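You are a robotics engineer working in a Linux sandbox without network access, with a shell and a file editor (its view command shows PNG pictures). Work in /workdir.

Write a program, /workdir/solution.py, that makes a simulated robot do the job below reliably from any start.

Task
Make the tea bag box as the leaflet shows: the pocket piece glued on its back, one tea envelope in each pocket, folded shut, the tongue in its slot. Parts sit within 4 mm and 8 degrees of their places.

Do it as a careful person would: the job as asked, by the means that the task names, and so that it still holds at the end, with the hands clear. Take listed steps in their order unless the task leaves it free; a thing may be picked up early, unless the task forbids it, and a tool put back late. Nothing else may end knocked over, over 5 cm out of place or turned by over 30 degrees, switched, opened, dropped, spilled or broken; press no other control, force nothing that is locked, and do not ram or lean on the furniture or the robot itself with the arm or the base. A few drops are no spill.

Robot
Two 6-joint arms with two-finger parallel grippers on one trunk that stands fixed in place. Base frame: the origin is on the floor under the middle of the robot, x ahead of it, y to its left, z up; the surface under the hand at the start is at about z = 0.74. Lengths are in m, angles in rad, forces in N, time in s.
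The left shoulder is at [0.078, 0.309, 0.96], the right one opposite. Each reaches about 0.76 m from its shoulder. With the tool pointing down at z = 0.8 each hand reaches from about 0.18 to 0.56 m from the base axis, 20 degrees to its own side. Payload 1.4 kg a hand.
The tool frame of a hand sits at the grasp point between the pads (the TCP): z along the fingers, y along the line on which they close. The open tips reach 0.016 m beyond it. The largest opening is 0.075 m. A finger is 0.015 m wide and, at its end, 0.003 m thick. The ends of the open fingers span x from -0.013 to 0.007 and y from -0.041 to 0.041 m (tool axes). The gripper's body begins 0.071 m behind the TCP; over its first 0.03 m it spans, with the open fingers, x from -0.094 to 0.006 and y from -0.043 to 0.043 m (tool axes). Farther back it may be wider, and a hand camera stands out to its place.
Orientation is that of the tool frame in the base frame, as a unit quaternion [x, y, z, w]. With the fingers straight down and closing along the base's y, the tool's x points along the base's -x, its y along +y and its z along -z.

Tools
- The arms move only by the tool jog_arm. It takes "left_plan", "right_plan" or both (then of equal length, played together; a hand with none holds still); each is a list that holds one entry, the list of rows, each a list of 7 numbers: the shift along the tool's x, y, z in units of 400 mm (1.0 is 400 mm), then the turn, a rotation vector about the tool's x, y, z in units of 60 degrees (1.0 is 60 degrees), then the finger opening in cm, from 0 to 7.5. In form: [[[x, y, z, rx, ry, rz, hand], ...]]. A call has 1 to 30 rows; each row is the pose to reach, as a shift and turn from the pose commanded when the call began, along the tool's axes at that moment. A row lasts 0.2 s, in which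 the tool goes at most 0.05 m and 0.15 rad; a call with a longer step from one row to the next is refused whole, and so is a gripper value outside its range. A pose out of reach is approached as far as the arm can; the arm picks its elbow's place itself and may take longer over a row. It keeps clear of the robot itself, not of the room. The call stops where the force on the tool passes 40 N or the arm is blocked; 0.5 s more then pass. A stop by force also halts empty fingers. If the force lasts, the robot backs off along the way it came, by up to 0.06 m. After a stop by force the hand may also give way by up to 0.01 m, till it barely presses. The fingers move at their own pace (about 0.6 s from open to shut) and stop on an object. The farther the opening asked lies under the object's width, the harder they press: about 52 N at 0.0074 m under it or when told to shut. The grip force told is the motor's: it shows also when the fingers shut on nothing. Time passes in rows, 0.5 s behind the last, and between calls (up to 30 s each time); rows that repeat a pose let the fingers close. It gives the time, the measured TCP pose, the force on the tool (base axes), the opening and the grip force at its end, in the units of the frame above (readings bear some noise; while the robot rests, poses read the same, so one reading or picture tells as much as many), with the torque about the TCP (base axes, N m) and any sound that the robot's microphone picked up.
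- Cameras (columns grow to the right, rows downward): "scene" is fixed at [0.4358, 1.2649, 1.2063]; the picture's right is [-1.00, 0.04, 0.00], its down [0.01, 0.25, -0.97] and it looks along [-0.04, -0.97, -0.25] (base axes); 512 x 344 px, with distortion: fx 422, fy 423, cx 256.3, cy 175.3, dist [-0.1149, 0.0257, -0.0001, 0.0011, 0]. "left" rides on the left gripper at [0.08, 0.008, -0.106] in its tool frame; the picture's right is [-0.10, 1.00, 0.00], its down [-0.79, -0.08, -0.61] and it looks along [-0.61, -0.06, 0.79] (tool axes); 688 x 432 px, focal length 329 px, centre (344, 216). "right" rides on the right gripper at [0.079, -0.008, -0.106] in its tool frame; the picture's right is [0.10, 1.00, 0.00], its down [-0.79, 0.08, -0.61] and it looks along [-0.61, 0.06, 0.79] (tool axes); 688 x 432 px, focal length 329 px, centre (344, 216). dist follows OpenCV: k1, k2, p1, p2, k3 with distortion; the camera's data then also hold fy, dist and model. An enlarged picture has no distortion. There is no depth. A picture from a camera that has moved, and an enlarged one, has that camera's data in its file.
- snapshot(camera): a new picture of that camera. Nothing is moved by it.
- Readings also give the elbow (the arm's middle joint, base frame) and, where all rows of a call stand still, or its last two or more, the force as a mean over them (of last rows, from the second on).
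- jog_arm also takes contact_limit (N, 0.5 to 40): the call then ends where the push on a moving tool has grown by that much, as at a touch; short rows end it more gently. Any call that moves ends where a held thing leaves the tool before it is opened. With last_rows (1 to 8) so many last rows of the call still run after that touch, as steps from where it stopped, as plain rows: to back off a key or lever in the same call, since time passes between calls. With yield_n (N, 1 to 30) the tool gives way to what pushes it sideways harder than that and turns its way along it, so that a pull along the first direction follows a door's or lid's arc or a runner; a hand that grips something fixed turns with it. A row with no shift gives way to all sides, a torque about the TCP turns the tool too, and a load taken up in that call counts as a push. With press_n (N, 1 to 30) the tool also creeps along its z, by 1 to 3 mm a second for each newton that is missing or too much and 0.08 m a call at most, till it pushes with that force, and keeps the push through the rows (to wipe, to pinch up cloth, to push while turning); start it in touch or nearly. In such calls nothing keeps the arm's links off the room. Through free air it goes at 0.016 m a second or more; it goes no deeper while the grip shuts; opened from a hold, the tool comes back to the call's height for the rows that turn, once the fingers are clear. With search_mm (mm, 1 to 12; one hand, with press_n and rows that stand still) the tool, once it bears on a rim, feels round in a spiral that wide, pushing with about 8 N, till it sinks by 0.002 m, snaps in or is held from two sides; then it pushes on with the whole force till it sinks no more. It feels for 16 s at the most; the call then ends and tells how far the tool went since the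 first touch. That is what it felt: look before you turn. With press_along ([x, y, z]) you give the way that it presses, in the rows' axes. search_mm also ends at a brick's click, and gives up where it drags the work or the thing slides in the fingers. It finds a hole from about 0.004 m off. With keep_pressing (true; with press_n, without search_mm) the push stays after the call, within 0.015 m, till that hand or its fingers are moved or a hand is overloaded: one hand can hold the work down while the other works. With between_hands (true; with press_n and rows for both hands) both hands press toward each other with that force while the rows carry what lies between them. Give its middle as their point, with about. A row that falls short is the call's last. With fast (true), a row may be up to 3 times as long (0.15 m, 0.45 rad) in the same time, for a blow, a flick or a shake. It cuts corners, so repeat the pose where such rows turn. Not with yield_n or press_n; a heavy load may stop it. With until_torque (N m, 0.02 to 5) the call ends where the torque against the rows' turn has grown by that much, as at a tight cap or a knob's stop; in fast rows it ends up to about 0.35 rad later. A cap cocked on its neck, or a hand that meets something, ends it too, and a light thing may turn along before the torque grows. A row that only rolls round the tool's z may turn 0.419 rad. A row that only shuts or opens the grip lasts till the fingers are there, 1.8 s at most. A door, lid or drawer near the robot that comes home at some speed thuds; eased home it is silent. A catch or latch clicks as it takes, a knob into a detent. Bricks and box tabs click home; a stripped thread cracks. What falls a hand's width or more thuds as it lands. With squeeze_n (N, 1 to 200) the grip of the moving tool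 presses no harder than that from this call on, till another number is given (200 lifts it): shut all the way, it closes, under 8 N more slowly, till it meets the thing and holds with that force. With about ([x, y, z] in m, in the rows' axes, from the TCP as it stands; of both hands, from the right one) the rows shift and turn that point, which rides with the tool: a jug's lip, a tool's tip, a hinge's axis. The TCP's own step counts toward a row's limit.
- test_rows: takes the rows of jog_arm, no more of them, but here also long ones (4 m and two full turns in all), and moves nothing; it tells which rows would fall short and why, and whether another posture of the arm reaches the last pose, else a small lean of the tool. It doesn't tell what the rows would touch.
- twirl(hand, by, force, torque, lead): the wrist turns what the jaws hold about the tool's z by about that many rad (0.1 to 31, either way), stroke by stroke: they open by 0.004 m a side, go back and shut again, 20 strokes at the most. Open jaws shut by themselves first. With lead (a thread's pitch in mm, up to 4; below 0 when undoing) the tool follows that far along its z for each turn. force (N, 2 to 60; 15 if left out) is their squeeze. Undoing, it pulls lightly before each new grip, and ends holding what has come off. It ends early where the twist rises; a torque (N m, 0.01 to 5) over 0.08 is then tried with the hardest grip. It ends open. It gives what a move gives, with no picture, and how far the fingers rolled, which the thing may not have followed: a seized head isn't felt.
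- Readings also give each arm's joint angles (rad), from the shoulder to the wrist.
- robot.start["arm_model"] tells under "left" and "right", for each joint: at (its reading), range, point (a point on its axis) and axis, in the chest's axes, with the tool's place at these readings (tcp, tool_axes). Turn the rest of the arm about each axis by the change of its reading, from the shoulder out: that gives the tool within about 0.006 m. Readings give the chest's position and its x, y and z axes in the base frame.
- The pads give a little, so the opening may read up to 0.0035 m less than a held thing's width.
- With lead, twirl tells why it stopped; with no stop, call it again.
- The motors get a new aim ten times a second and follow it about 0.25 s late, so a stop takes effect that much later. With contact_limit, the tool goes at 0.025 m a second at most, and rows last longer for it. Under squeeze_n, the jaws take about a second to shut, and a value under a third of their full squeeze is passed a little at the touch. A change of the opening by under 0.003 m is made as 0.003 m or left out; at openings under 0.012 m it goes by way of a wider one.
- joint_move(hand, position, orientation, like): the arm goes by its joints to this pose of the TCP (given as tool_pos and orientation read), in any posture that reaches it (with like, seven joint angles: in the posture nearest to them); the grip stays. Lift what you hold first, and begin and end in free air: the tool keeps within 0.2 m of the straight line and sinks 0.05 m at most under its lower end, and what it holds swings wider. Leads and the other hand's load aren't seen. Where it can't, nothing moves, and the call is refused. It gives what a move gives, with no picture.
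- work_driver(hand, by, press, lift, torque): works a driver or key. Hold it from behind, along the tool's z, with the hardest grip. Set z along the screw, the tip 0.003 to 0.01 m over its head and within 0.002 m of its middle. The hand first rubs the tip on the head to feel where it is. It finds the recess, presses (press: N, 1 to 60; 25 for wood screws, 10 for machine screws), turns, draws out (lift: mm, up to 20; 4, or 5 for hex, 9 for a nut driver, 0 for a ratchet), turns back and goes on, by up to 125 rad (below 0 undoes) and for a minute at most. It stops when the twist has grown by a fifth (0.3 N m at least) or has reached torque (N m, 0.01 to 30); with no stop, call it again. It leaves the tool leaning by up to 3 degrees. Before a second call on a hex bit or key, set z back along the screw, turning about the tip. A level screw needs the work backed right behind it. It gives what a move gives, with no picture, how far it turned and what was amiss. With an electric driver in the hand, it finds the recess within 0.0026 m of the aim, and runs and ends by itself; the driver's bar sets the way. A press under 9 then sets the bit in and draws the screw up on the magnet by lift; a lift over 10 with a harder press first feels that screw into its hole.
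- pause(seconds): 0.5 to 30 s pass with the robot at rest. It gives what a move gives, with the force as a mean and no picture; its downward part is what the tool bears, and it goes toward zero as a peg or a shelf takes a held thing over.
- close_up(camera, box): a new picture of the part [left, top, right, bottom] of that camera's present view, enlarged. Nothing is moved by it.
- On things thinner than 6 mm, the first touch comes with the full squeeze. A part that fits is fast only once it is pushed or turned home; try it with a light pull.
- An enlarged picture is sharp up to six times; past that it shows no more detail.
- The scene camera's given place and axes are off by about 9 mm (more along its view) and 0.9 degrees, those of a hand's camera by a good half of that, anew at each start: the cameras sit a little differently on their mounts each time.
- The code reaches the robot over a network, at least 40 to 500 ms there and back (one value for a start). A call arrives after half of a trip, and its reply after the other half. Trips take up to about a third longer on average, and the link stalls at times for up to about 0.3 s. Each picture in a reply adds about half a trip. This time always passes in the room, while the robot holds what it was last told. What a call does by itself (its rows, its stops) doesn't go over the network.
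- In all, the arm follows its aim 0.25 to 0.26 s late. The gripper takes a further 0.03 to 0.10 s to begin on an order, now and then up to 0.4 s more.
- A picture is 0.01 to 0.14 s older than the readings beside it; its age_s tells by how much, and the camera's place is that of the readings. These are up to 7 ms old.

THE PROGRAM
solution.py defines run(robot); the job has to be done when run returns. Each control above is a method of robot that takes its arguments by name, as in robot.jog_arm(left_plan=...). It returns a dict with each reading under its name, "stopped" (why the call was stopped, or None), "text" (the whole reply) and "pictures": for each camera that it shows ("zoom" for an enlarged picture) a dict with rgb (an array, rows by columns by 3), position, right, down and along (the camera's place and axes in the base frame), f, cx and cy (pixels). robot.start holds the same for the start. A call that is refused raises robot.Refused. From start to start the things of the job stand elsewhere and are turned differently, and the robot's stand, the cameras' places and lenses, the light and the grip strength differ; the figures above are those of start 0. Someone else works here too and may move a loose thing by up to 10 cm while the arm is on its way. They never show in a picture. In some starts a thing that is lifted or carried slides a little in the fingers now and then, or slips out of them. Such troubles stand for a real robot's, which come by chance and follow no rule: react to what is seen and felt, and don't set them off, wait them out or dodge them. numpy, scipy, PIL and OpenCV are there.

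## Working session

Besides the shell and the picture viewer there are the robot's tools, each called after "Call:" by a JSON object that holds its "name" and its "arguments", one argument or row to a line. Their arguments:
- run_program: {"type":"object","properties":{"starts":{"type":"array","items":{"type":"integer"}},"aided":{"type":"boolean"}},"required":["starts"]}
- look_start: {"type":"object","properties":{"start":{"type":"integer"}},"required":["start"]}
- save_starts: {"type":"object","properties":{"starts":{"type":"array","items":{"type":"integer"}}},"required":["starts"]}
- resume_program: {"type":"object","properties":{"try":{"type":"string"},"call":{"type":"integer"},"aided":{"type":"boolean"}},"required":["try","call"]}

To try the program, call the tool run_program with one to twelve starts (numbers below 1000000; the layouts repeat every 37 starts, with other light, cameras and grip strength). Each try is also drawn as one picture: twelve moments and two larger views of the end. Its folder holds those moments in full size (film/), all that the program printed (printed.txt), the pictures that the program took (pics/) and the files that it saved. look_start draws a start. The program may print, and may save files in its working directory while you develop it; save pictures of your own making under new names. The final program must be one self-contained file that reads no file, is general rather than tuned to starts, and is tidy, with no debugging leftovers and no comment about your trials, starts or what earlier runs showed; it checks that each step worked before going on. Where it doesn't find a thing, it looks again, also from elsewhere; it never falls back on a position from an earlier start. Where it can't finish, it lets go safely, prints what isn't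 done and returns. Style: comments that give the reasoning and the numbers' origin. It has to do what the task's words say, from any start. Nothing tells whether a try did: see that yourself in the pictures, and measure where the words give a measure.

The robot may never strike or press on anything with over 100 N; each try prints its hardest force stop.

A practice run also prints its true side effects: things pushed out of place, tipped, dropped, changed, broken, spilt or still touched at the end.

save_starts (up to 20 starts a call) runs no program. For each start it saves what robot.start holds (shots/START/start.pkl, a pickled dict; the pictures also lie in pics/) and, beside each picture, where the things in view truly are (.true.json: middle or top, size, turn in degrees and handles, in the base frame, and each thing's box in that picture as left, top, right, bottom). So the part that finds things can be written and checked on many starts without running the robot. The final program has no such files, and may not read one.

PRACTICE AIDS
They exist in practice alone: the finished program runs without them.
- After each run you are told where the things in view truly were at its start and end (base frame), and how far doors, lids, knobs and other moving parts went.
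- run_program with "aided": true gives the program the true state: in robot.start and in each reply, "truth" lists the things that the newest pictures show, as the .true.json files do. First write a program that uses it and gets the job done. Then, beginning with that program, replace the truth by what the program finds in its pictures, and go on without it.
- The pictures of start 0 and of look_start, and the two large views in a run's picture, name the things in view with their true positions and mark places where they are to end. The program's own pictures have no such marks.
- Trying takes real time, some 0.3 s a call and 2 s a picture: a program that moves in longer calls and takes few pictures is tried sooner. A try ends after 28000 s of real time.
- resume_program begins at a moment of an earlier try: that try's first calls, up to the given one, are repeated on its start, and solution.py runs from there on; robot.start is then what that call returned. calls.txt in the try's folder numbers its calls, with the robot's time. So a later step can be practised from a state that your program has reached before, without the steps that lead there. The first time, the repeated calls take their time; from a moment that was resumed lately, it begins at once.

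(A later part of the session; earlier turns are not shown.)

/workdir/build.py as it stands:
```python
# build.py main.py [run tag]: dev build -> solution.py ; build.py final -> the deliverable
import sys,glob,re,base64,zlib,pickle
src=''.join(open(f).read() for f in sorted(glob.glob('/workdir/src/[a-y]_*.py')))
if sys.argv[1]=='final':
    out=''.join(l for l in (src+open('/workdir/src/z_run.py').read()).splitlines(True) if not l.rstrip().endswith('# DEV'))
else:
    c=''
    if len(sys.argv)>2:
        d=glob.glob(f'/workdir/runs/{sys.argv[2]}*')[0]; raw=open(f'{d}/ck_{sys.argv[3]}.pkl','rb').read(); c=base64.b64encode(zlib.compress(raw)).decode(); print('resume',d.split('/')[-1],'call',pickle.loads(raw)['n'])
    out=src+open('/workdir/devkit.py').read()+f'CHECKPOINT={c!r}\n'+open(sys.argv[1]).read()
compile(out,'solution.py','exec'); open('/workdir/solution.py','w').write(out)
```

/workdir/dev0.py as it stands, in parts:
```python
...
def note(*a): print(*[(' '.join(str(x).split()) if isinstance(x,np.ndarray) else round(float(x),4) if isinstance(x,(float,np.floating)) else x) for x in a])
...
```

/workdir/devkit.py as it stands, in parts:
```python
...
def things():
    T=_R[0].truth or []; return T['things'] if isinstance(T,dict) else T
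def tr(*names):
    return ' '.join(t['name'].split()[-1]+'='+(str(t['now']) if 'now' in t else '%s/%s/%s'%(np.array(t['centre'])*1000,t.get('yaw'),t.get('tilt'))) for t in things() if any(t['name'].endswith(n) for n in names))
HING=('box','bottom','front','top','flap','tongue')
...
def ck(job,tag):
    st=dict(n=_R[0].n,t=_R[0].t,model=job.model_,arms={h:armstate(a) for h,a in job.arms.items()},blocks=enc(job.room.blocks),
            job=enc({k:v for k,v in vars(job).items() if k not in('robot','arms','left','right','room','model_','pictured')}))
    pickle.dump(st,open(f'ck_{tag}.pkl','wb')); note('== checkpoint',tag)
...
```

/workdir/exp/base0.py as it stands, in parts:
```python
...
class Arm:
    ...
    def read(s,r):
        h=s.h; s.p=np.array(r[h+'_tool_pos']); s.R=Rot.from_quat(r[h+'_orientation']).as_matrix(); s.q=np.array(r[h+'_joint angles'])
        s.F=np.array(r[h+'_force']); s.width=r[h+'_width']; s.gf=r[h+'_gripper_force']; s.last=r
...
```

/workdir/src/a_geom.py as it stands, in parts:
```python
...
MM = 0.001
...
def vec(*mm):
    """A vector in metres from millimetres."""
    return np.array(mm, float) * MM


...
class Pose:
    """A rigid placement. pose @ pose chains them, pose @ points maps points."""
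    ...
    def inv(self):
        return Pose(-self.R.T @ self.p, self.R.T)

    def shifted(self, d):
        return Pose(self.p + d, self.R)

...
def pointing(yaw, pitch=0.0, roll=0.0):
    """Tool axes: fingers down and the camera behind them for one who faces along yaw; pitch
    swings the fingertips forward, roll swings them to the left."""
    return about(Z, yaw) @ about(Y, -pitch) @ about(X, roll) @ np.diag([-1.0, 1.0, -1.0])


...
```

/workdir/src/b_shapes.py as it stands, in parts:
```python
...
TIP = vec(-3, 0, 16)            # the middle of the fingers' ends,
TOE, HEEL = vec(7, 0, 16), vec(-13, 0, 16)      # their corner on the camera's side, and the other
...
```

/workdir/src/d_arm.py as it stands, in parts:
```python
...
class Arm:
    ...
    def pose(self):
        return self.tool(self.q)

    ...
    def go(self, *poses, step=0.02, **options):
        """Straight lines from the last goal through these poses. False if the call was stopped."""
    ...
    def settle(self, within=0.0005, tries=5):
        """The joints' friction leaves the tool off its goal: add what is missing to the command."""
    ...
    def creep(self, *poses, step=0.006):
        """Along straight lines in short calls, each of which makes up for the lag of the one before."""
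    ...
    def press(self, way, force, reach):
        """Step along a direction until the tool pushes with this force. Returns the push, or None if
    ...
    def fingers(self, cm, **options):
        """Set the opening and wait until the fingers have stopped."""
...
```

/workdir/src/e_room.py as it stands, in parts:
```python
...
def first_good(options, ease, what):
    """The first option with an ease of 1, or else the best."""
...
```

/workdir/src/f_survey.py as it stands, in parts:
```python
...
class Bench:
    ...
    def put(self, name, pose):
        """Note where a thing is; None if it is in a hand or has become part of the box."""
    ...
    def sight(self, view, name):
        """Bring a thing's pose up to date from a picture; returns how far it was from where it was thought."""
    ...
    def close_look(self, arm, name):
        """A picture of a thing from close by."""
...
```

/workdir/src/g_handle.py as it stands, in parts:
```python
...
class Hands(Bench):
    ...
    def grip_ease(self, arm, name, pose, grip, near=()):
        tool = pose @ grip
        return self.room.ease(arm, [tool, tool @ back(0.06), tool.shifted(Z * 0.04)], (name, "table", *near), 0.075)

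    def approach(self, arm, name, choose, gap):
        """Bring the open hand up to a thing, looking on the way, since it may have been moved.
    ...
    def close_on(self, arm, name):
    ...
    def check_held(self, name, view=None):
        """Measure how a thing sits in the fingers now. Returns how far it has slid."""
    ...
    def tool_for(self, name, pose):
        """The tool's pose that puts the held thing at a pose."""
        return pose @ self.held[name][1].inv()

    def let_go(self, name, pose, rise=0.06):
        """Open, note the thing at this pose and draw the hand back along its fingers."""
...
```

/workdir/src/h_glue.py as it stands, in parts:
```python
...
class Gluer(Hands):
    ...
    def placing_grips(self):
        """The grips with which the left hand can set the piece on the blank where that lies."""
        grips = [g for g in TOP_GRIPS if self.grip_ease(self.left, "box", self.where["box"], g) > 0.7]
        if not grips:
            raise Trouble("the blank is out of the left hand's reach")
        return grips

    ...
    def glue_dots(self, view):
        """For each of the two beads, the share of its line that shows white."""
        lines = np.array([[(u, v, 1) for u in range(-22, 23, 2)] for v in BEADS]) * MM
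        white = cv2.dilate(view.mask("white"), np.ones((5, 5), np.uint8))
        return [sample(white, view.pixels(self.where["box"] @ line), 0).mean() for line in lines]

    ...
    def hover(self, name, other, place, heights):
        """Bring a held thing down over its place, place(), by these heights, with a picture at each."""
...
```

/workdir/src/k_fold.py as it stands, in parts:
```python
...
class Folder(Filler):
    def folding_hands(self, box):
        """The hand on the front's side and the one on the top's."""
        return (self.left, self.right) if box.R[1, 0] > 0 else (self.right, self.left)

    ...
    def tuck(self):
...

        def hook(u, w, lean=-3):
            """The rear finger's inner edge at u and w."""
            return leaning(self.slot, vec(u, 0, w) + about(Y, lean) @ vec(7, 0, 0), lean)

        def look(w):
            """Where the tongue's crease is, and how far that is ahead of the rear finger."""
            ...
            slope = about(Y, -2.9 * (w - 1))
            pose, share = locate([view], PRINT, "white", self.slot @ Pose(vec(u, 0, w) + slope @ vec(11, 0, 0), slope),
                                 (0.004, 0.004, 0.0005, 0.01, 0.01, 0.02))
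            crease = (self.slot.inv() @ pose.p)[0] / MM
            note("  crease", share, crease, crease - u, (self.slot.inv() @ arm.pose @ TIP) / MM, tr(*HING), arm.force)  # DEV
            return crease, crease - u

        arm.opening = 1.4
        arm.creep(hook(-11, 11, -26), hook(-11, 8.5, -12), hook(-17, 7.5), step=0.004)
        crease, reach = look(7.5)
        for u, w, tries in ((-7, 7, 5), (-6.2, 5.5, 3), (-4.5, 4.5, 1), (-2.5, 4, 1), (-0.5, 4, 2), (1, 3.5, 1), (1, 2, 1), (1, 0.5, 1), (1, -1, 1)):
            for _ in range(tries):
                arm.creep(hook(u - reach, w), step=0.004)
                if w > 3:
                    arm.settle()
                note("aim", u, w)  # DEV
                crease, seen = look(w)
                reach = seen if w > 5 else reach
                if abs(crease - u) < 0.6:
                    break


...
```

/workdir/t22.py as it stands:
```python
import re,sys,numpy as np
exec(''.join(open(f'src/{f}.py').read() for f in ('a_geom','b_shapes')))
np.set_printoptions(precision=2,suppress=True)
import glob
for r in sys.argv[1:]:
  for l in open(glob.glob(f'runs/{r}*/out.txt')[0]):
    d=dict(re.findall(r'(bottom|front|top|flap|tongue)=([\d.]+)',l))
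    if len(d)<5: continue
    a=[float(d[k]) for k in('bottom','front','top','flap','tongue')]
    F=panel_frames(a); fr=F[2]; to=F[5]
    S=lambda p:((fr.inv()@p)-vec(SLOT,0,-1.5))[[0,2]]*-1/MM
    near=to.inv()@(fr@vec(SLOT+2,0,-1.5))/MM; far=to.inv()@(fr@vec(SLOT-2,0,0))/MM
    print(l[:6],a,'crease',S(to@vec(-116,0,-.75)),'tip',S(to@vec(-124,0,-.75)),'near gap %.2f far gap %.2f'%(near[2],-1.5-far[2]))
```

```bash
cd /workdir && ./o 043 | cut -c1-230
```

```text
/workdir/runs/043_start0
#1009 t1210 fork [-115.86 -0.01 5.23] box=[347.  54. 741.]/-168.0/0 tongue=83.3 flap=-0.6 front=90.5 bottom=88.7 top=4.2 [-1.2 -1.2 0.1] 0.0119
#1012 t1213 pinch [-116.31 0.06 5.31] box=[347.  54. 741.]/-168.0/0 tongue=88.3 flap=-0.9 front=90.5 bottom=88.7 top=4.0 [-0.3 -0.3 -0.1] 0.0011
#1021 t1222 lift [-105.56 0.41 37. ] box=[348.  54. 741.]/-167.0/0 tongue=77.3 flap=5.5 front=90.5 bottom=88.7 top=28.6 [-1.3 -2.2 0.7] 0.0014
#1025 t1226 up [-95.08 -2.37 59.42] box=[348.  54. 741.]/-167.0/0 front=90.5 bottom=88.7 tongue=78.1 flap=0.7 top=9.3 [ 0.5 -0.7 -1.3] 0.0162
#1031 t1233   slot [0.93 0.97] [0.3 1.61 1.08] 0.6194
#1042 t1244   front at [-12.1 -0.38 0.97] [0.5 0.7 3.2]
#1043 t1245 == checkpoint f3
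#1046 t1248   creases 0.9043 ([348.5  58.9 740.1] mm, [ -0.5  -0.2 102.4] deg) [87.97 91.27 8.08 0.33 82.96] box=[347.  54. 741.]/-167.0/0 front=90.6 bottom=88.6 tongue=78.1 flap=0.7 top=9.3
#1072 t1275 top [-26.02 -0.07 50.45] box=[347.  54. 741.]/-167.0/0 flap=60.9 tongue=78.1 front=90.6 bottom=88.7 top=92.7 [-0.6 -1.6 3.1] 0.0
#1072 t1275 == checkpoint t1
#1072 t1275 end cpu 1.2377
```

```bash
cd /workdir && python3 - <<'EOF'
p='src/k_fold.py'; s=open(p).read()
s=s.replace("((-7, 7, 5), (-6.2, 5.5, 3), (-4.5, 4.5, 1), (-2.5, 4, 1), (-0.5, 4, 2), (1, 3.5, 1), (1, 2, 1), (1, 0.5, 1), (1, -1, 1))","((-3.2, 8.5, 5), (-2.8, 7, 3), (-2, 5, 1), (-1, 3.5, 1), (0, 2, 1), (0, 0.5, 1), (0, -1, 1), (0, -2.5, 1))")
s=s.replace("def hook(u, w, lean=-3)","def hook(u, w, lean=3)")
s=s.replace("arm.creep(hook(-11, 11, -26), hook(-11, 8.5, -12), hook(-17, 7.5), step=0.004)\n        crease, reach = look(7.5)","arm.creep(hook(-11, 11, -26), hook(-10, 9.5, -12), hook(-10, 9, 0), hook(-14, 8.5), step=0.004)\n        crease, reach = look(8.5)")
s=s.replace("reach = seen if w > 5 else reach","reach = seen if w > 6 else reach")
open(p,'w').write(s)
EOF
cat > m2.py <<'EOF'
def main(job):
    job.tuck(); ck(job,'t2')
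    a,b=job.folding_hands(job.where['box'])
    def st(tag):
        job.robot.snapshot(camera=a.hand); note(tag,(job.slot.inv()@b.pose@TIP)/MM,tr(*HING),b.force)
    for k in range(4):
        b.go(b.goal.shifted(Z*.003)); st('up')
    b.go(b.goal.shifted(Z*.03),step=.006); st('off')
    a.go(a.goal.shifted(Z*.03),step=.006); st('off')
EOF
python3 build.py m2.py 043 t1
```

```text
resume 043_start0 call 1072
```

Call:
{"name": "resume_program", "arguments": {
  "try": "043_start0",
  "call": 1072,
  "aided": true
}}

```text
start 0: the program ran to its end; ended at 1358 s after 92 calls; force stops 0; side effects: cozy front is still touched; picture: runs/044_start0/film.png
truly, at the start (base frame, m): tea bag box middle [0.435, 0.03, 0.741], turned 63.0 degrees; pleated pocket piece middle [0.379, 0.334, 0.792], turned -93.0 degrees; tea envelope middle [0.486, -0.25, 0.782], turned -110.0 degrees; tea envelope middle [0.318, -0.187, 0.782], turned -110.0 degrees; tea envelope middle [0.402, -0.218, 0.782], turned -110.0 degrees; sachet board middle [0.402, -0.218, 0.753], turned -110.0 degrees; tea bag box bottom middle [0.493, 0.001, 0.741], turned to 0.0 degrees (shut 90.0, open 0.0); tea bag box top middle [0.376, 0.06, 0.741], turned to 0.0 degrees (shut 90.0, open 0.0); craft glue middle [0.521, 0.326, 0.814], turned -93.0 degrees; glue board middle [0.436, 0.331, 0.765], turned -93.0 degrees; tea bag box front middle [0.549, -0.028, 0.741], turned to 0.0 degrees (shut 90.0, open 0.0); tea bag box flap middle [0.345, 0.075, 0.741], turned to 0.0 degrees (shut 90.0, open 0.0); tea bag box tongue middle [0.327, 0.084, 0.741], turned to 0.0 degrees (shut 90.0, open 0.0); tea towel middle [0.576, 0.567, 0.761], its own corners [[0.457, 0.638, 0.747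], [0.457, 0.482, 0.759], [0.693, 0.496, 0.747], [0.693, 0.637, 0.747]], 32% lying open; linen tray middle [0.575, 0.565, 0.76], turned -90.0 degrees; leaflet middle [0.764, -0.067, 0.873], turned -110.0 degrees
truly, at the end (base frame, m): tea bag box middle [0.345, 0.051, 0.741], turned -169.0 degrees; pleated pocket piece middle [0.345, 0.052, 0.761], turned -169.0 degrees; tea envelope middle [0.343, 0.061, 0.764], turned -168.0 degrees; tea bag box front middle [0.343, 0.06, 0.797], turned to 72.5 degrees (shut 90.0, open 0.0); tea bag box tongue middle [0.357, -0.007, 0.802], turned to 73.4 degrees (shut 90.0, open 0.0); tea bag box bottom middle [0.336, 0.098, 0.76], turned to 83.5 degrees (shut 90.0, open 0.0); tea bag box flap middle [0.358, -0.015, 0.787], turned to 51.0 degrees (shut 90.0, open 0.0); tea bag box top middle [0.357, -0.006, 0.757], turned to 52.5 degrees (shut 90.0, open 0.0); glue board middle [0.412, 0.328, 0.765], turned -94.0 degrees; sachet board middle [0.402, -0.218, 0.753], turned -110.0 degrees; craft glue middle [0.496, 0.323, 0.814], turned -89.0 degrees; leaflet middle [0.764, -0.067, 0.873], turned -110.0 degrees
truly, parts that move: tea bag box bottom turns from 90 (shut) to 0 (open) degrees: 0 at the start, 0 to 88.7 on the way, 83.5 at the end; tea bag box top turns from 90 (shut) to 0 (open) degrees: 0 at the start, 0 to 94 on the way, 52.5 at the end; tea bag box front turns from 90 (shut) to 0 (open) degrees: 0 at the start, 0 to 91.4 on the way, 72.5 at the end; tea bag box flap turns from 90 (shut) to 0 (open) degrees: 0 at the start, -0.9 to 87.8 on the way, 51 at the end; tea bag box tongue turns from 90 (shut) to 0 (open) degrees: 0 at the start, 0 to 88.3 on the way, 73.4 at the end
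```

```bash
cd /workdir && ./o 044 | grep -v '  slot' | sed 's/box=\[//' | cut -c1-170; python3 t22.py 044
```

```text
/workdir/runs/044_start0
#1093 t1294   crease 0.8041 -3.0144 9.1366 [-5.15 -1.15 8.03] 347.  54. 741.]/-167.0/0 tongue=78.1 flap=69.3 front=90.6 bottom=88.6 top=89.7 [-1.7 -2.2 0.5]
#1099 t1300 aim -3.2 8.5
#1102 t1303   crease 0.8065 -2.6439 10.7106 [-6.35 1.03 8.81] 347.  54. 741.]/-167.0/0 tongue=78.6 flap=66.5 front=90.6 bottom=88.6 top=91.0 [ 0. -1. 0.3]
#1106 t1307 aim -2.8 7
#1108 t1308   crease 0.8163 -0.9703 10.7265 [-4.7 0.43 6.72] 347.  54. 741.]/-167.0/0 tongue=79.3 flap=69.6 front=90.7 bottom=88.6 top=91.8 [-1.2 -1.2 2. ]
#1114 t1314 aim -2.8 7
#1117 t1316   crease 0.8081 -1.6649 10.9237 [-5.59 0.39 7.45] 347.  54. 741.]/-167.0/0 tongue=78.8 flap=68.1 front=90.7 bottom=88.6 top=91.4 [-2. -2.4 1. ]
#1123 t1322 aim -2.8 7
#1125 t1323   crease 0.8247 -3.898 11.1871 [-8.09 0.11 5.84] 347.  53. 741.]/-167.0/0 tongue=79.8 flap=79.3 front=90.7 bottom=88.5 top=87.4 [ 0.7 1.1 -0.5]
#1130 t1328 aim -2 5
#1132 t1330   crease 0.8431 -2.8321 10.7926 [-6.62 -1.44 4.32] 347.  53. 741.]/-167.0/0 tongue=79.8 flap=82.7 front=90.7 bottom=88.5 top=87.9 [ 0.8 -2.2 1.5]
#1135 t1333 aim -1 3.5
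#1137 t1334   crease 0.8077 -2.5293 10.833 [-6.36 -1.55 3.25] 347.  53. 741.]/-167.0/0 tongue=79.8 flap=84.5 front=90.9 bottom=88.4 top=87.9 [1.5 0.3 4.3]
#1138 t1336 aim 0 2
#1141 t1338   crease 0.8252 -2.413 11.1005 [-6.51 -1.45 2.71] 347.  53. 741.]/-168.0/0 tongue=79.8 flap=85.1 front=91.0 bottom=88.3 top=87.9 [ 1.8 -0.4 3.7]
#1142 t1339 aim 0 0.5
#1145 t1342   crease 0.7843 -2.3516 11.0351 [-6.39 -1.47 2.59] 346.  53. 741.]/-168.0/0 tongue=77.2 flap=85.9 front=91.2 bottom=88.2 top=88.0 [ 2.2 -0.9 6.5]
#1146 t1343 aim 0 -1
#1148 t1344   crease 0.7723 -2.2276 10.9885 [-6.22 -1.79 1.6 ] 346.  53. 741.]/-168.0/0 tongue=72.7 flap=86.8 front=91.3 bottom=88.1 top=88.0 [ 1. -3.3 7.8]
#1149 t1346    !! ['heard: click']
#1149 t1346 aim 0 -2.5
#1152 t1348   crease 0.7624 -2.2843 10.968 [-6.25 -1.64 0.84] 345.  53. 741.]/-168.0/0 tongue=70.4 flap=87.8 front=91.4 bottom=88.1 top=88.1 [ 3.6 0.7 13.4]
#1152 t1348 == checkpoint t2
#1154 t1349 up [-6.04 -1.58 1.54] 345.  53. 741.]/-168.0/0 tongue=70.4 flap=87.8 front=91.4 bottom=88.0 top=88.1 [ 0.8 -3.7 7.6]
#1156 t1350 up [-5.84 -1.47 2.53] 345.  53. 741.]/-168.0/0 tongue=70.4 flap=85.3 front=91.4 bottom=88.0 top=88.2 [ 0. -4.6 3.7]
#1158 t1352 up [-6.01 -1.33 3.63] 345.  53. 741.]/-168.0/0 tongue=70.4 flap=85.1 front=91.4 bottom=87.9 top=88.2 [ 2.5 -0.8 3.2]
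#1160 t1353 up [-6.24 -0.97 4.34] 345.  53. 741.]/-169.0/0 tongue=70.4 flap=83.7 front=91.4 bottom=87.9 top=88.2 [3.8 0.7 2.2]
#1162 t1355 off [-2.25 1.83 32.83] 345.  53. 741.]/-169.0/0 front=91.3 bottom=87.9 tongue=73.4 flap=51.0 top=52.6 [ 0.1 -0.2 -0.7]
#1164 t1357 off [-2.25 1.83 32.83] 345.  51. 741.]/-169.0/0 front=72.5 tongue=73.4 bottom=83.5 flap=51.0 top=52.5 [ 0.1 -0.2 -0.7]
#1164 t1357 end cpu 2.188
#1093  [88.6, 90.6, 89.7, 69.3, 78.1] crease [-3.8 11.1] tip [0.64 4.45] near gap 3.91 far gap -2.91
#1102  [88.6, 90.6, 91.0, 66.5, 78.6] crease [-3.2  11.83] tip [1.36 5.26] near gap 5.00 far gap -4.07
#1108  [88.6, 90.7, 91.8, 69.6, 79.3] crease [-1.88 10.04] tip [2.12 3.11] near gap 4.38 far gap -3.16
#1117  [88.6, 90.7, 91.4, 68.1, 78.8] crease [-2.5  10.97] tip [1.79 4.22] near gap 4.71 far gap -3.64
#1125  [88.5, 90.7, 87.4, 79.3, 79.8] crease [-4.23  7.21] tip [-0.94 -0.08] near gap 0.18 far gap 1.35
#1132  [88.5, 90.7, 87.9, 82.7, 79.8] crease [-3.45  5.23] tip [-0.66 -2.27] near gap -0.29 far gap 2.02
#1137  [88.4, 90.9, 87.9, 84.5, 79.8] crease [-3.36  4.41] tip [-0.82 -3.17] near gap -0.64 far gap 2.45
#1141  [88.3, 91.0, 87.9, 85.1, 79.8] crease [-3.38  4.1 ] tip [-0.92 -3.51] near gap -0.80 far gap 2.65
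#1145  [88.2, 91.2, 88.0, 85.9, 77.2] crease [-3.31  3.75] tip [-0.64 -3.79] near gap -0.73 far gap 2.50
#1148  [88.1, 91.3, 88.0, 86.8, 72.7] crease [-3.33  3.29] tip [-0.19 -4.07] near gap -0.68 far gap 2.27
#1152  [88.1, 91.4, 88.1, 87.8, 70.4] crease [-3.2   2.83] tip [ 0.08 -4.47] near gap -0.68 far gap 2.22
#1154  [88.0, 91.4, 88.1, 87.8, 70.4] crease [-3.27  2.72] tip [ 0.02 -4.57] near gap -0.79 far gap 2.32
#1156  [88.0, 91.4, 88.2, 85.3, 70.4] crease [-3.33  3.97] tip [ 0.27 -3.18] near gap -0.15 far gap 1.55
#1158  [87.9, 91.4, 88.2, 85.1, 70.4] crease [-3.42  3.96] tip [ 0.22 -3.16] near gap -0.21 far gap 1.60
#1160  [87.9, 91.4, 88.2, 83.7, 70.4] crease [-3.52  4.69] tip [ 0.29 -2.35] near gap 0.14 far gap 1.16
#1162  [87.9, 91.3, 52.6, 51.0, 73.4] crease [-49.44  20.66] tip [-41.46  21.19] near gap 23.01 far gap -26.27
#1164  [83.5, 72.5, 52.5, 51.0, 73.4] crease [-51.74 -25.83] tip [-44.62 -22.18] near gap -1.08 far gap -3.57
```

```bash
cd /workdir && python3 - <<'EOF'
exec(open('dev0.py').read().replace('sys.argv','["",""]'))
import pickle,glob
for r in ('027_start0','028_start9','029_start0','030_start0','036_start0','044_start0'):
    L=pickle.load(open(f'runs/{r}/log.pkl','rb')); last=None
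    for v in L['views']:
        T=v['truth']; T=T['things'] if isinstance(T,dict) else T or []
        for t in T:
            if 'piece' in t['name']:
                s=(t['centre'][2],t['tilt'],t['foot_top_z'],t['size'])
                if s!=last and t['centre'][2]<.7635: print(r,v['n'],s)
                last=s
EOF
./o 027_start0 | tail -22
```

```text
027_start0 208 (0.758, 0, [0.74, 0.775], [0.078, 0.089, 0.036])
027_start0 338 (0.761, 1, [0.742, 0.779], [0.078, 0.089, 0.036])
028_start9 152 (0.758, 0, [0.74, 0.775], [0.078, 0.089, 0.036])
028_start9 407 (0.76, 1, [0.741, 0.779], [0.078, 0.089, 0.036])
029_start0 343 (0.761, 1, [0.742, 0.779], [0.078, 0.089, 0.036])
029_start0 374 (0.761, 1, [0.742, 0.779], [0.078, 0.089, 0.036])
029_start0 478 (0.761, 1, [0.742, 0.78], [0.078, 0.089, 0.036])
029_start0 483 (0.761, 1, [0.742, 0.779], [0.078, 0.089, 0.036])
030_start0 690 (0.761, 1, [0.742, 0.779], [0.078, 0.089, 0.036])
030_start0 717 (0.761, 1, [0.742, 0.779], [0.078, 0.089, 0.036])
036_start0 935 (0.76, 1, [0.742, 0.779], [0.078, 0.089, 0.036])
036_start0 1091 (0.761, 1, [0.742, 0.779], [0.078, 0.089, 0.036])
044_start0 1093 (0.76, 1, [0.742, 0.779], [0.078, 0.089, 0.036])
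#250 t351   bead [25.16 17.8 2.8 ] [-2.7 1.3 -0.6]
#258 t360   held bottle 0.9126 ([34.   0.3 73.1] mm, [   1.8 -159.     0.2] deg) [ 0.65 -0.3 -0.17] [ 0.15 0.63 -0.08]
#268 t371   home [ 3.69 0.35 -1.67] [-0.3 -1.1 9.6]
#272 t376   sight bottle 0.7886 ([494.4 327.7 761.7] mm, [0.  0.3 4.1] deg) [-23.13 -2.63 0.53]
#272 t376 glue=[496. 323. 814.]/-89.0/0
#272 t376 == checkpoint glue
#272 t376   ease take the piece 1.7481
#275 t383   sight piece 0.9903 ([317.6 201.6 740.6] mm, [   0.2   -0.  -139.1] deg) [ 0.71 -2.21 0.07]
#283 t390   sight piece 0.9736 ([317.4 202.  740.3] mm, [   0.3    0.1 -139. ] deg) [-0.17 0.43 -0.24]
#289 t398   shut on piece 0.0677 7.9 [ 0.3 -0.8 -0.2]
#292 t400   held piece 0.9945 ([ 5.8 -0.2 28.3] mm, [ -0.1 178.7   0. ] deg) [-2.36 -0.24 1.48] [ 0.04 -1.35 0.01]
#301 t412   sight box 0.9815 ([434.6  34.1 740.7] mm, [ -0.   -0.1 -26.7] deg) [ 0.52 -0.59 -0.25]
#301 t412 box=[435.  30. 741.]/63.0/0 piece=[436.  30. 812.]/64.0/1
#311 t422   sight box 0.9636 ([434.9  33.8 741.1] mm, [ -0.   -0.1 -26.7] deg) [ 0.27 -0.33 0.38]
#311 t422 box=[435.  30. 741.]/63.0/0 piece=[436.  30. 780.]/64.0/1
#319 t429   sight box 0.9623 ([435.8  33.2 740.3] mm, [ -0.   -0.1 -26.7] deg) [ 0.91 -0.55 -0.84]
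#319 t429 box=[435.  30. 741.]/63.0/0 piece=[437.  30. 775.]/63.0/1
#331 t441   press 6.1 ([-1.2  0.2 -0.7] mm, [0.  0.2 0.1] deg)
#338 t468   sight box 0.9902 ([433.6  34.7 741.7] mm, [ -0.5   0.2 -26.7] deg) [-2.22 1.51 1.43]
#338 t468 box=[434.  30. 741.]/63.0/0 piece=[436.  30. 761.]/64.0/1
#338 t468 == checkpoint piece
#338 t468 end cpu 26.0199
```

```bash
cd /workdir
cat > m1b.py <<'EOF'
def pz():
    return [(t['centre'],t['yaw'],t['tilt'],t['foot_top_z']) for t in things() if 'piece' in t['name'] or t['name'].endswith('box')]
def main(job):
    self=job; arm=job.left
    def st(tag):
        job.robot.snapshot(camera='left'); note(tag,pz(),arm.force)
    view = self.close_look(arm, "box")
    self.sight(view, "box")
    note("  dots", self.glue_dots(view))  # DEV
    usable = self.placing_grips()
    grip = self.approach(arm, "piece", lambda: first_good(
        usable, lambda g: self.grip_ease(arm, "piece", self.where["piece"], g), "take the piece"), 0.04)
    arm.creep(self.where["piece"] @ grip, step=0.01)
    self.close_on(arm, "piece")
    arm.go(arm.goal.shifted(Z * 0.025), step=0.01)
    self.check_held("piece")
    self.hover("piece", "box", lambda: self.where["box"], (0.025, 0.008))
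    arm.creep(self.tool_for("piece", self.where["box"].shifted(Z * 0.006)))
    arm.settle(0.0003); st('hover'); ck(job,'hover')
    free=None
    for k in range(10):
        arm.go(arm.goal.shifted(-Z*.0015)); st(k)
        free=arm.force[2] if free is None else free
        if arm.force[2]-free>2.5: break
    arm.fingers(7.5); st('open')
    self.let_go("piece", None,.03); st('off')
    arm.fingers(0)
    box=self.where['box']; p=Pose(box@vec(24,0,27.4)-arm.goal.R@TIP,arm.goal.R)
    arm.creep(p.shifted(Z*.004),step=.012); note(arm.press(-Z,8,.015)); st('pressed')
    self.robot.pause(seconds=20); st('20s')
    arm.go(arm.goal.shifted(Z*.04)); st('off')
    self.glued = True
    self.put("box", self.where["box"])
    arm.fingers(7.5)
    self.sight(self.look(arm), "box"); ck(job,'piece')
EOF
python3 build.py m1b.py 027_start0 glue
```

```text
resume 027_start0 call 272
```

Call:
{"name": "resume_program", "arguments": {
  "try": "027_start0",
  "call": 272,
  "aided": true
}}

```text
start 0: the program ran to its end; ended at 444 s after 65 calls; force stops 0; side effects: cozy pockets is still touched; picture: runs/045_start0/film.png
truly, at the start (base frame, m): tea bag box middle [0.435, 0.03, 0.741], turned 63.0 degrees; pleated pocket piece middle [0.379, 0.334, 0.792], turned -93.0 degrees; tea envelope middle [0.486, -0.25, 0.782], turned -110.0 degrees; tea envelope middle [0.318, -0.187, 0.782], turned -110.0 degrees; tea envelope middle [0.402, -0.218, 0.782], turned -110.0 degrees; sachet board middle [0.402, -0.218, 0.753], turned -110.0 degrees; tea bag box bottom middle [0.493, 0.001, 0.741], turned to 0.0 degrees (shut 90.0, open 0.0); tea bag box top middle [0.376, 0.06, 0.741], turned to 0.0 degrees (shut 90.0, open 0.0); craft glue middle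 [0.521, 0.326, 0.814], turned -93.0 degrees; glue board middle [0.436, 0.331, 0.765], turned -93.0 degrees; tea bag box front middle [0.549, -0.028, 0.741], turned to 0.0 degrees (shut 90.0, open 0.0); tea bag box flap middle [0.345, 0.075, 0.741], turned to 0.0 degrees (shut 90.0, open 0.0); tea bag box tongue middle [0.327, 0.084, 0.741], turned to 0.0 degrees (shut 90.0, open 0.0); tea towel middle [0.576, 0.567, 0.761], its own corners [[0.457, 0.638, 0.747], [0.457, 0.482, 0.759], [0.693, 0.496, 0.747], [0.693, 0.637, 0.747]], 32% lying open; linen tray middle [0.575, 0.565, 0.76], turned -90.0 degrees; leaflet middle [0.764, -0.067, 0.873], turned -110.0 degrees
truly, at the end (base frame, m): tea bag box middle [0.437, 0.029, 0.741], turned 63.0 degrees; pleated pocket piece middle [0.436, 0.029, 0.761], turned 63.0 degrees; tea envelope middle [0.486, -0.25, 0.782], turned -110.0 degrees; tea envelope middle [0.318, -0.187, 0.782], turned -110.0 degrees; tea envelope middle [0.402, -0.218, 0.782], turned -110.0 degrees; tea bag box bottom middle [0.495, -0.001, 0.741], turned to 0.6 degrees (shut 90.0, open 0.0); tea bag box top middle [0.378, 0.058, 0.742], turned to 0.1 degrees (shut 90.0, open 0.0); tea bag box flap middle [0.347, 0.074, 0.742], turned to -0.0 degrees (shut 90.0, open 0.0); tea bag box front middle [0.551, -0.029, 0.741], turned to -0.0 degrees (shut 90.0, open 0.0); sachet board middle [0.402, -0.218, 0.753], turned -110.0 degrees; craft glue middle [0.496, 0.323, 0.814], turned -89.0 degrees; glue board middle [0.412, 0.328, 0.765], turned -94.0 degrees; leaflet middle [0.764, -0.067, 0.873], turned -110.0 degrees
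truly, parts that move: tea bag box bottom turns from 90 (shut) to 0 (open) degrees: 0 at the start, 0 to 0.6 on the way, 0.6 at the end; tea bag box top turns from 90 (shut) to 0 (open) degrees: 0 at the start, 0 to 0.1 on the way, 0.1 at the end; tea bag box front turns from 90 (shut) to 0 (open) degrees: 0 at the start, 0 to 0 on the way, -0 at the end; tea bag box flap turns from 90 (shut) to 0 (open) degrees: 0 at the start, 0 to 0 on the way, -0 at the end; tea bag box tongue turns from 90 (shut) to 0 (open) degrees: 0 at the start, 0 to 0 on the way, -0 at the end
```

```bash
cd /workdir && ./o 045 | cut -c1-200
```

```text
/workdir/runs/045_start0
#272 t376   ease look at the box 3.5969
#276 t382   sight box 1.0 ([434.7  35.2 740.7] mm, [ -0.   -0.  -26.6] deg) [ 0.55 0.53 -0.24]
#276 t382   dots [np.float64(1.0), np.float64(1.0)]
#276 t382   ease take the piece 1.8988
#279 t387   sight piece 0.9905 ([317.9 202.9 740.6] mm, [   0.2   -0.  -138.9] deg) [ 1.04 -0.83 0.08]
#288 t396   sight piece 0.9694 ([317.8 202.2 740.2] mm, [   0.4    0.1 -138.9] deg) [-0.07 -0.73 -0.36]
#295 t404   shut on piece 0.0677 7.7 [0.7 0.1 1.1]
#298 t407   held piece 0.9948 ([ 8.8 -0.2 23.5] mm, [ -0.1 178.6  -0.1] deg) [-2.75 -0.24 1.49] [ 0.06 -1.31 -0.03]
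#302 t413   unmoved 0 0.7619
#302 t413   sight box 1.0 ([433.8  33.5 740.6] mm, [ -0.   -0.1 -26.7] deg) [-0.89 -1.77 -0.14]
#312 t423   unmoved 0 0.7665
#312 t423   sight box 1.0 ([434.1  34.1 740.6] mm, [ -0.   -0.1 -26.7] deg) [0.3 0.6 0.07]
#319 t429 hover [([0.435, 0.03, 0.741], 63.0, 0, [0.74, 0.741]), ([0.434, 0.03, 0.766], 63.0, 1, [0.748, 0.785])] [1.9 0. 0. ]
#319 t429 == checkpoint hover
#321 t430 0 [([0.435, 0.03, 0.741], 63.0, 0, [0.74, 0.741]), ([0.434, 0.03, 0.766], 63.0, 1, [0.747, 0.785])] [-1.8 0.4 0.3]
#323 t431 1 [([0.435, 0.03, 0.741], 63.0, 0, [0.74, 0.741]), ([0.434, 0.031, 0.764], 63.0, 1, [0.745, 0.783])] [-0.2 -0.3 0.8]
#325 t432 2 [([0.435, 0.03, 0.741], 63.0, 0, [0.74, 0.741]), ([0.434, 0.03, 0.763], 63.0, 1, [0.744, 0.782])] [-0.1 -0.7 1.1]
#327 t434 3 [([0.435, 0.03, 0.741], 63.0, 0, [0.74, 0.741]), ([0.434, 0.03, 0.761], 63.0, 1, [0.742, 0.779])] [-4.1 2.6 0.4]
#329 t435 4 [([0.435, 0.03, 0.741], 63.0, 0, [0.74, 0.741]), ([0.434, 0.03, 0.76], 63.0, 1, [0.742, 0.779])] [ 2.5 -2.8 4.3]
#331 t437 open [([0.435, 0.03, 0.741], 63.0, 0, [0.74, 0.741]), ([0.435, 0.03, 0.76], 63.0, 1, [0.742, 0.779])] [ 0.6 -0.6 0.7]
#334 t439 off [([0.435, 0.03, 0.741], 63.0, 0, [0.74, 0.741]), ([0.435, 0.03, 0.76], 63.0, 1, [0.742, 0.779])] [-1.1 0.8 -2.1]
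#337 t444 CRASH Traceback (most recent call last):
  File "solution.py", line 1841, in run
  File "solution.py", line 1873, in main
  File "solution.py", line 691, in creep
  File "solution.py", line 666, in go
  File "solution.py", line 608, in joints_for
<run_path>.Trouble: the left hand cannot reach ([450.6  25.8 789.2] mm, [ -41.2 -173.9   -0.4] deg)

#337 t444 end cpu 1.6375
```

```bash
cd /workdir && cat > m1b.py <<'EOF'
def pz():
    return [(t['centre'],t['yaw'],t['tilt'],t['foot_top_z']) for t in things() if 'piece' in t['name'] or t['name'].endswith('box')]
def main(job):
    self=job; arm=job.left
    def st(tag):
        job.robot.snapshot(camera='left'); note(tag,pz(),arm.force)
    arm.press(-Z,2.5,.015); st('touch'); note(self.where['box'].inv()@arm.pose, self.held['piece'])
    self.let_go("piece", None,.04); st('off')
    arm.fingers(0)
    box=self.where['box']; R=pointing(box.yaw,25)
    for u,w in ((24,27.4),(-37,.8)):
        p=Pose(box@vec(u,0,w)-R@TOE,R)
        arm.go(p.shifted(Z*(.05-w*MM)))
        arm.creep(p.shifted(Z*.004),step=.012); note(arm.press(-Z,8,.015)); st('pressed'); note((arm.pose.p-p.p)/MM)
        self.robot.pause(seconds=10); st('10s')
        arm.go(arm.goal.shifted(Z*(.055-w*MM))); st('off')
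    self.glued = True
    self.put("box", self.where["box"])
    arm.fingers(7.5)
    self.sight(self.look(arm), "box"); ck(job,'piece')
EOF
python3 build.py m1b.py 045 hover
```

```text
resume 045_start0 call 319
```

Call:
{"name": "resume_program", "arguments": {
  "try": "045_start0",
  "call": 319,
  "aided": true
}}

```text
start 0: the program ran to its end; ended at 492 s after 42 calls; force stops 0; side effects: none; picture: runs/046_start0/film.png
truly, at the start (base frame, m): tea bag box middle [0.435, 0.03, 0.741], turned 63.0 degrees; pleated pocket piece middle [0.379, 0.334, 0.792], turned -93.0 degrees; tea envelope middle [0.486, -0.25, 0.782], turned -110.0 degrees; tea envelope middle [0.318, -0.187, 0.782], turned -110.0 degrees; tea envelope middle [0.402, -0.218, 0.782], turned -110.0 degrees; sachet board middle [0.402, -0.218, 0.753], turned -110.0 degrees; tea bag box bottom middle [0.493, 0.001, 0.741], turned to 0.0 degrees (shut 90.0, open 0.0); tea bag box top middle [0.376, 0.06, 0.741], turned to 0.0 degrees (shut 90.0, open 0.0); craft glue middle [0.521, 0.326, 0.814], turned -93.0 degrees; glue board middle [0.436, 0.331, 0.765], turned -93.0 degrees; tea bag box front middle [0.549, -0.028, 0.741], turned to 0.0 degrees (shut 90.0, open 0.0); tea bag box flap middle [0.345, 0.075, 0.741], turned to 0.0 degrees (shut 90.0, open 0.0); tea bag box tongue middle [0.327, 0.084, 0.741], turned to 0.0 degrees (shut 90.0, open 0.0); tea towel middle [0.576, 0.567, 0.761], its own corners [[0.457, 0.638, 0.747], [0.457, 0.482, 0.759], [0.693, 0.496, 0.747], [0.693, 0.637, 0.747]], 32% lying open; linen tray middle [0.575, 0.565, 0.76], turned -90.0 degrees; leaflet middle [0.764, -0.067, 0.873], turned -110.0 degrees
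truly, at the end (base frame, m): tea bag box middle [0.435, 0.03, 0.741], turned 63.0 degrees; pleated pocket piece middle [0.434, 0.03, 0.759], turned 63.0 degrees; tea envelope middle [0.486, -0.25, 0.782], turned -110.0 degrees; tea envelope middle [0.318, -0.187, 0.782], turned -110.0 degrees; tea envelope middle [0.402, -0.218, 0.782], turned -110.0 degrees; tea bag box top middle [0.376, 0.059, 0.741], turned to 0.2 degrees (shut 90.0, open 0.0); tea bag box flap middle [0.345, 0.075, 0.741], turned to -0.0 degrees (shut 90.0, open 0.0); tea bag box bottom middle [0.493, 0.001, 0.741], turned to 0.2 degrees (shut 90.0, open 0.0); tea bag box front middle [0.55, -0.028, 0.741], turned to -0.0 degrees (shut 90.0, open 0.0); sachet board middle [0.402, -0.218, 0.753], turned -110.0 degrees; glue board middle [0.412, 0.328, 0.765], turned -94.0 degrees; craft glue middle [0.496, 0.323, 0.814], turned -89.0 degrees; leaflet middle [0.764, -0.067, 0.873], turned -110.0 degrees
truly, parts that move: tea bag box bottom turns from 90 (shut) to 0 (open) degrees: 0 at the start, 0 to 0.2 on the way, 0.2 at the end; tea bag box top turns from 90 (shut) to 0 (open) degrees: 0 at the start, 0 to 0.2 on the way, 0.2 at the end; tea bag box front turns from 90 (shut) to 0 (open) degrees: 0 at the start, 0 to 0 on the way, -0 at the end; tea bag box flap turns from 90 (shut) to 0 (open) degrees: 0 at the start, 0 to 0 on the way, -0 at the end; tea bag box tongue turns from 90 (shut) to 0 (open) degrees: 0 at the start, 0 to 0 on the way, 0 at the end
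```

```bash
cd /workdir && ./o 046 | cut -c1-250
```

```text
/workdir/runs/046_start0
#325 t433 touch [([0.435, 0.03, 0.741], 63.0, 0, [0.74, 0.741]), ([0.434, 0.031, 0.76], 63.0, 1, [0.741, 0.779])] [ 4.6 -2.5 3.5]
#325 t433 ([ 8.  -0.1 22.4] mm, [  -0.  -178.4    0.4] deg) ('left', ([ 8.8 -0.2 23.5] mm, [ -0.1 178.6  -0.1] deg))
#328 t436 off [([0.435, 0.03, 0.741], 63.0, 0, [0.74, 0.741]), ([0.433, 0.031, 0.759], 63.0, 0, [0.741, 0.777])] [-0.4 0.7 -1.5]
#339 t453 9.0
#340 t453 pressed [([0.435, 0.03, 0.741], 63.0, 0, [0.74, 0.741]), ([0.433, 0.031, 0.759], 63.0, 0, [0.741, 0.777])] [-2.7 1.2 10.3]
#340 t453 [-0.93 0.31 -1.13]
#342 t464 10s [([0.435, 0.03, 0.741], 63.0, 0, [0.74, 0.741]), ([0.434, 0.031, 0.759], 63.0, 0, [0.741, 0.777])] [-2.7 1.2 10.3]
#344 t465 off [([0.435, 0.03, 0.741], 63.0, 0, [0.74, 0.741]), ([0.434, 0.031, 0.759], 63.0, 0, [0.741, 0.777])] [ 0.5 -0.9 -1.5]
#353 t475 8.3
#354 t475 pressed [([0.435, 0.03, 0.741], 63.0, 0, [0.74, 0.741]), ([0.434, 0.031, 0.759], 63.0, 0, [0.741, 0.777])] [-3.4 3. 7.8]
#354 t475 [-0.39 -0.34 -0.14]
#356 t486 10s [([0.435, 0.03, 0.741], 63.0, 0, [0.74, 0.741]), ([0.434, 0.03, 0.759], 63.0, 0, [0.741, 0.777])] [-3.4 3. 7.8]
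#358 t488 off [([0.435, 0.03, 0.741], 63.0, 0, [0.74, 0.741]), ([0.434, 0.03, 0.759], 63.0, 0, [0.741, 0.777])] [ 0.5 -0.3 -1.1]
#361 t491   sight box 0.9897 ([433.2  35.1 741.2] mm, [ -0.   -0.3 -26.6] deg) [-0.85 1. 0.53]
#361 t491 == checkpoint piece
#361 t491 end cpu 0.8454
```

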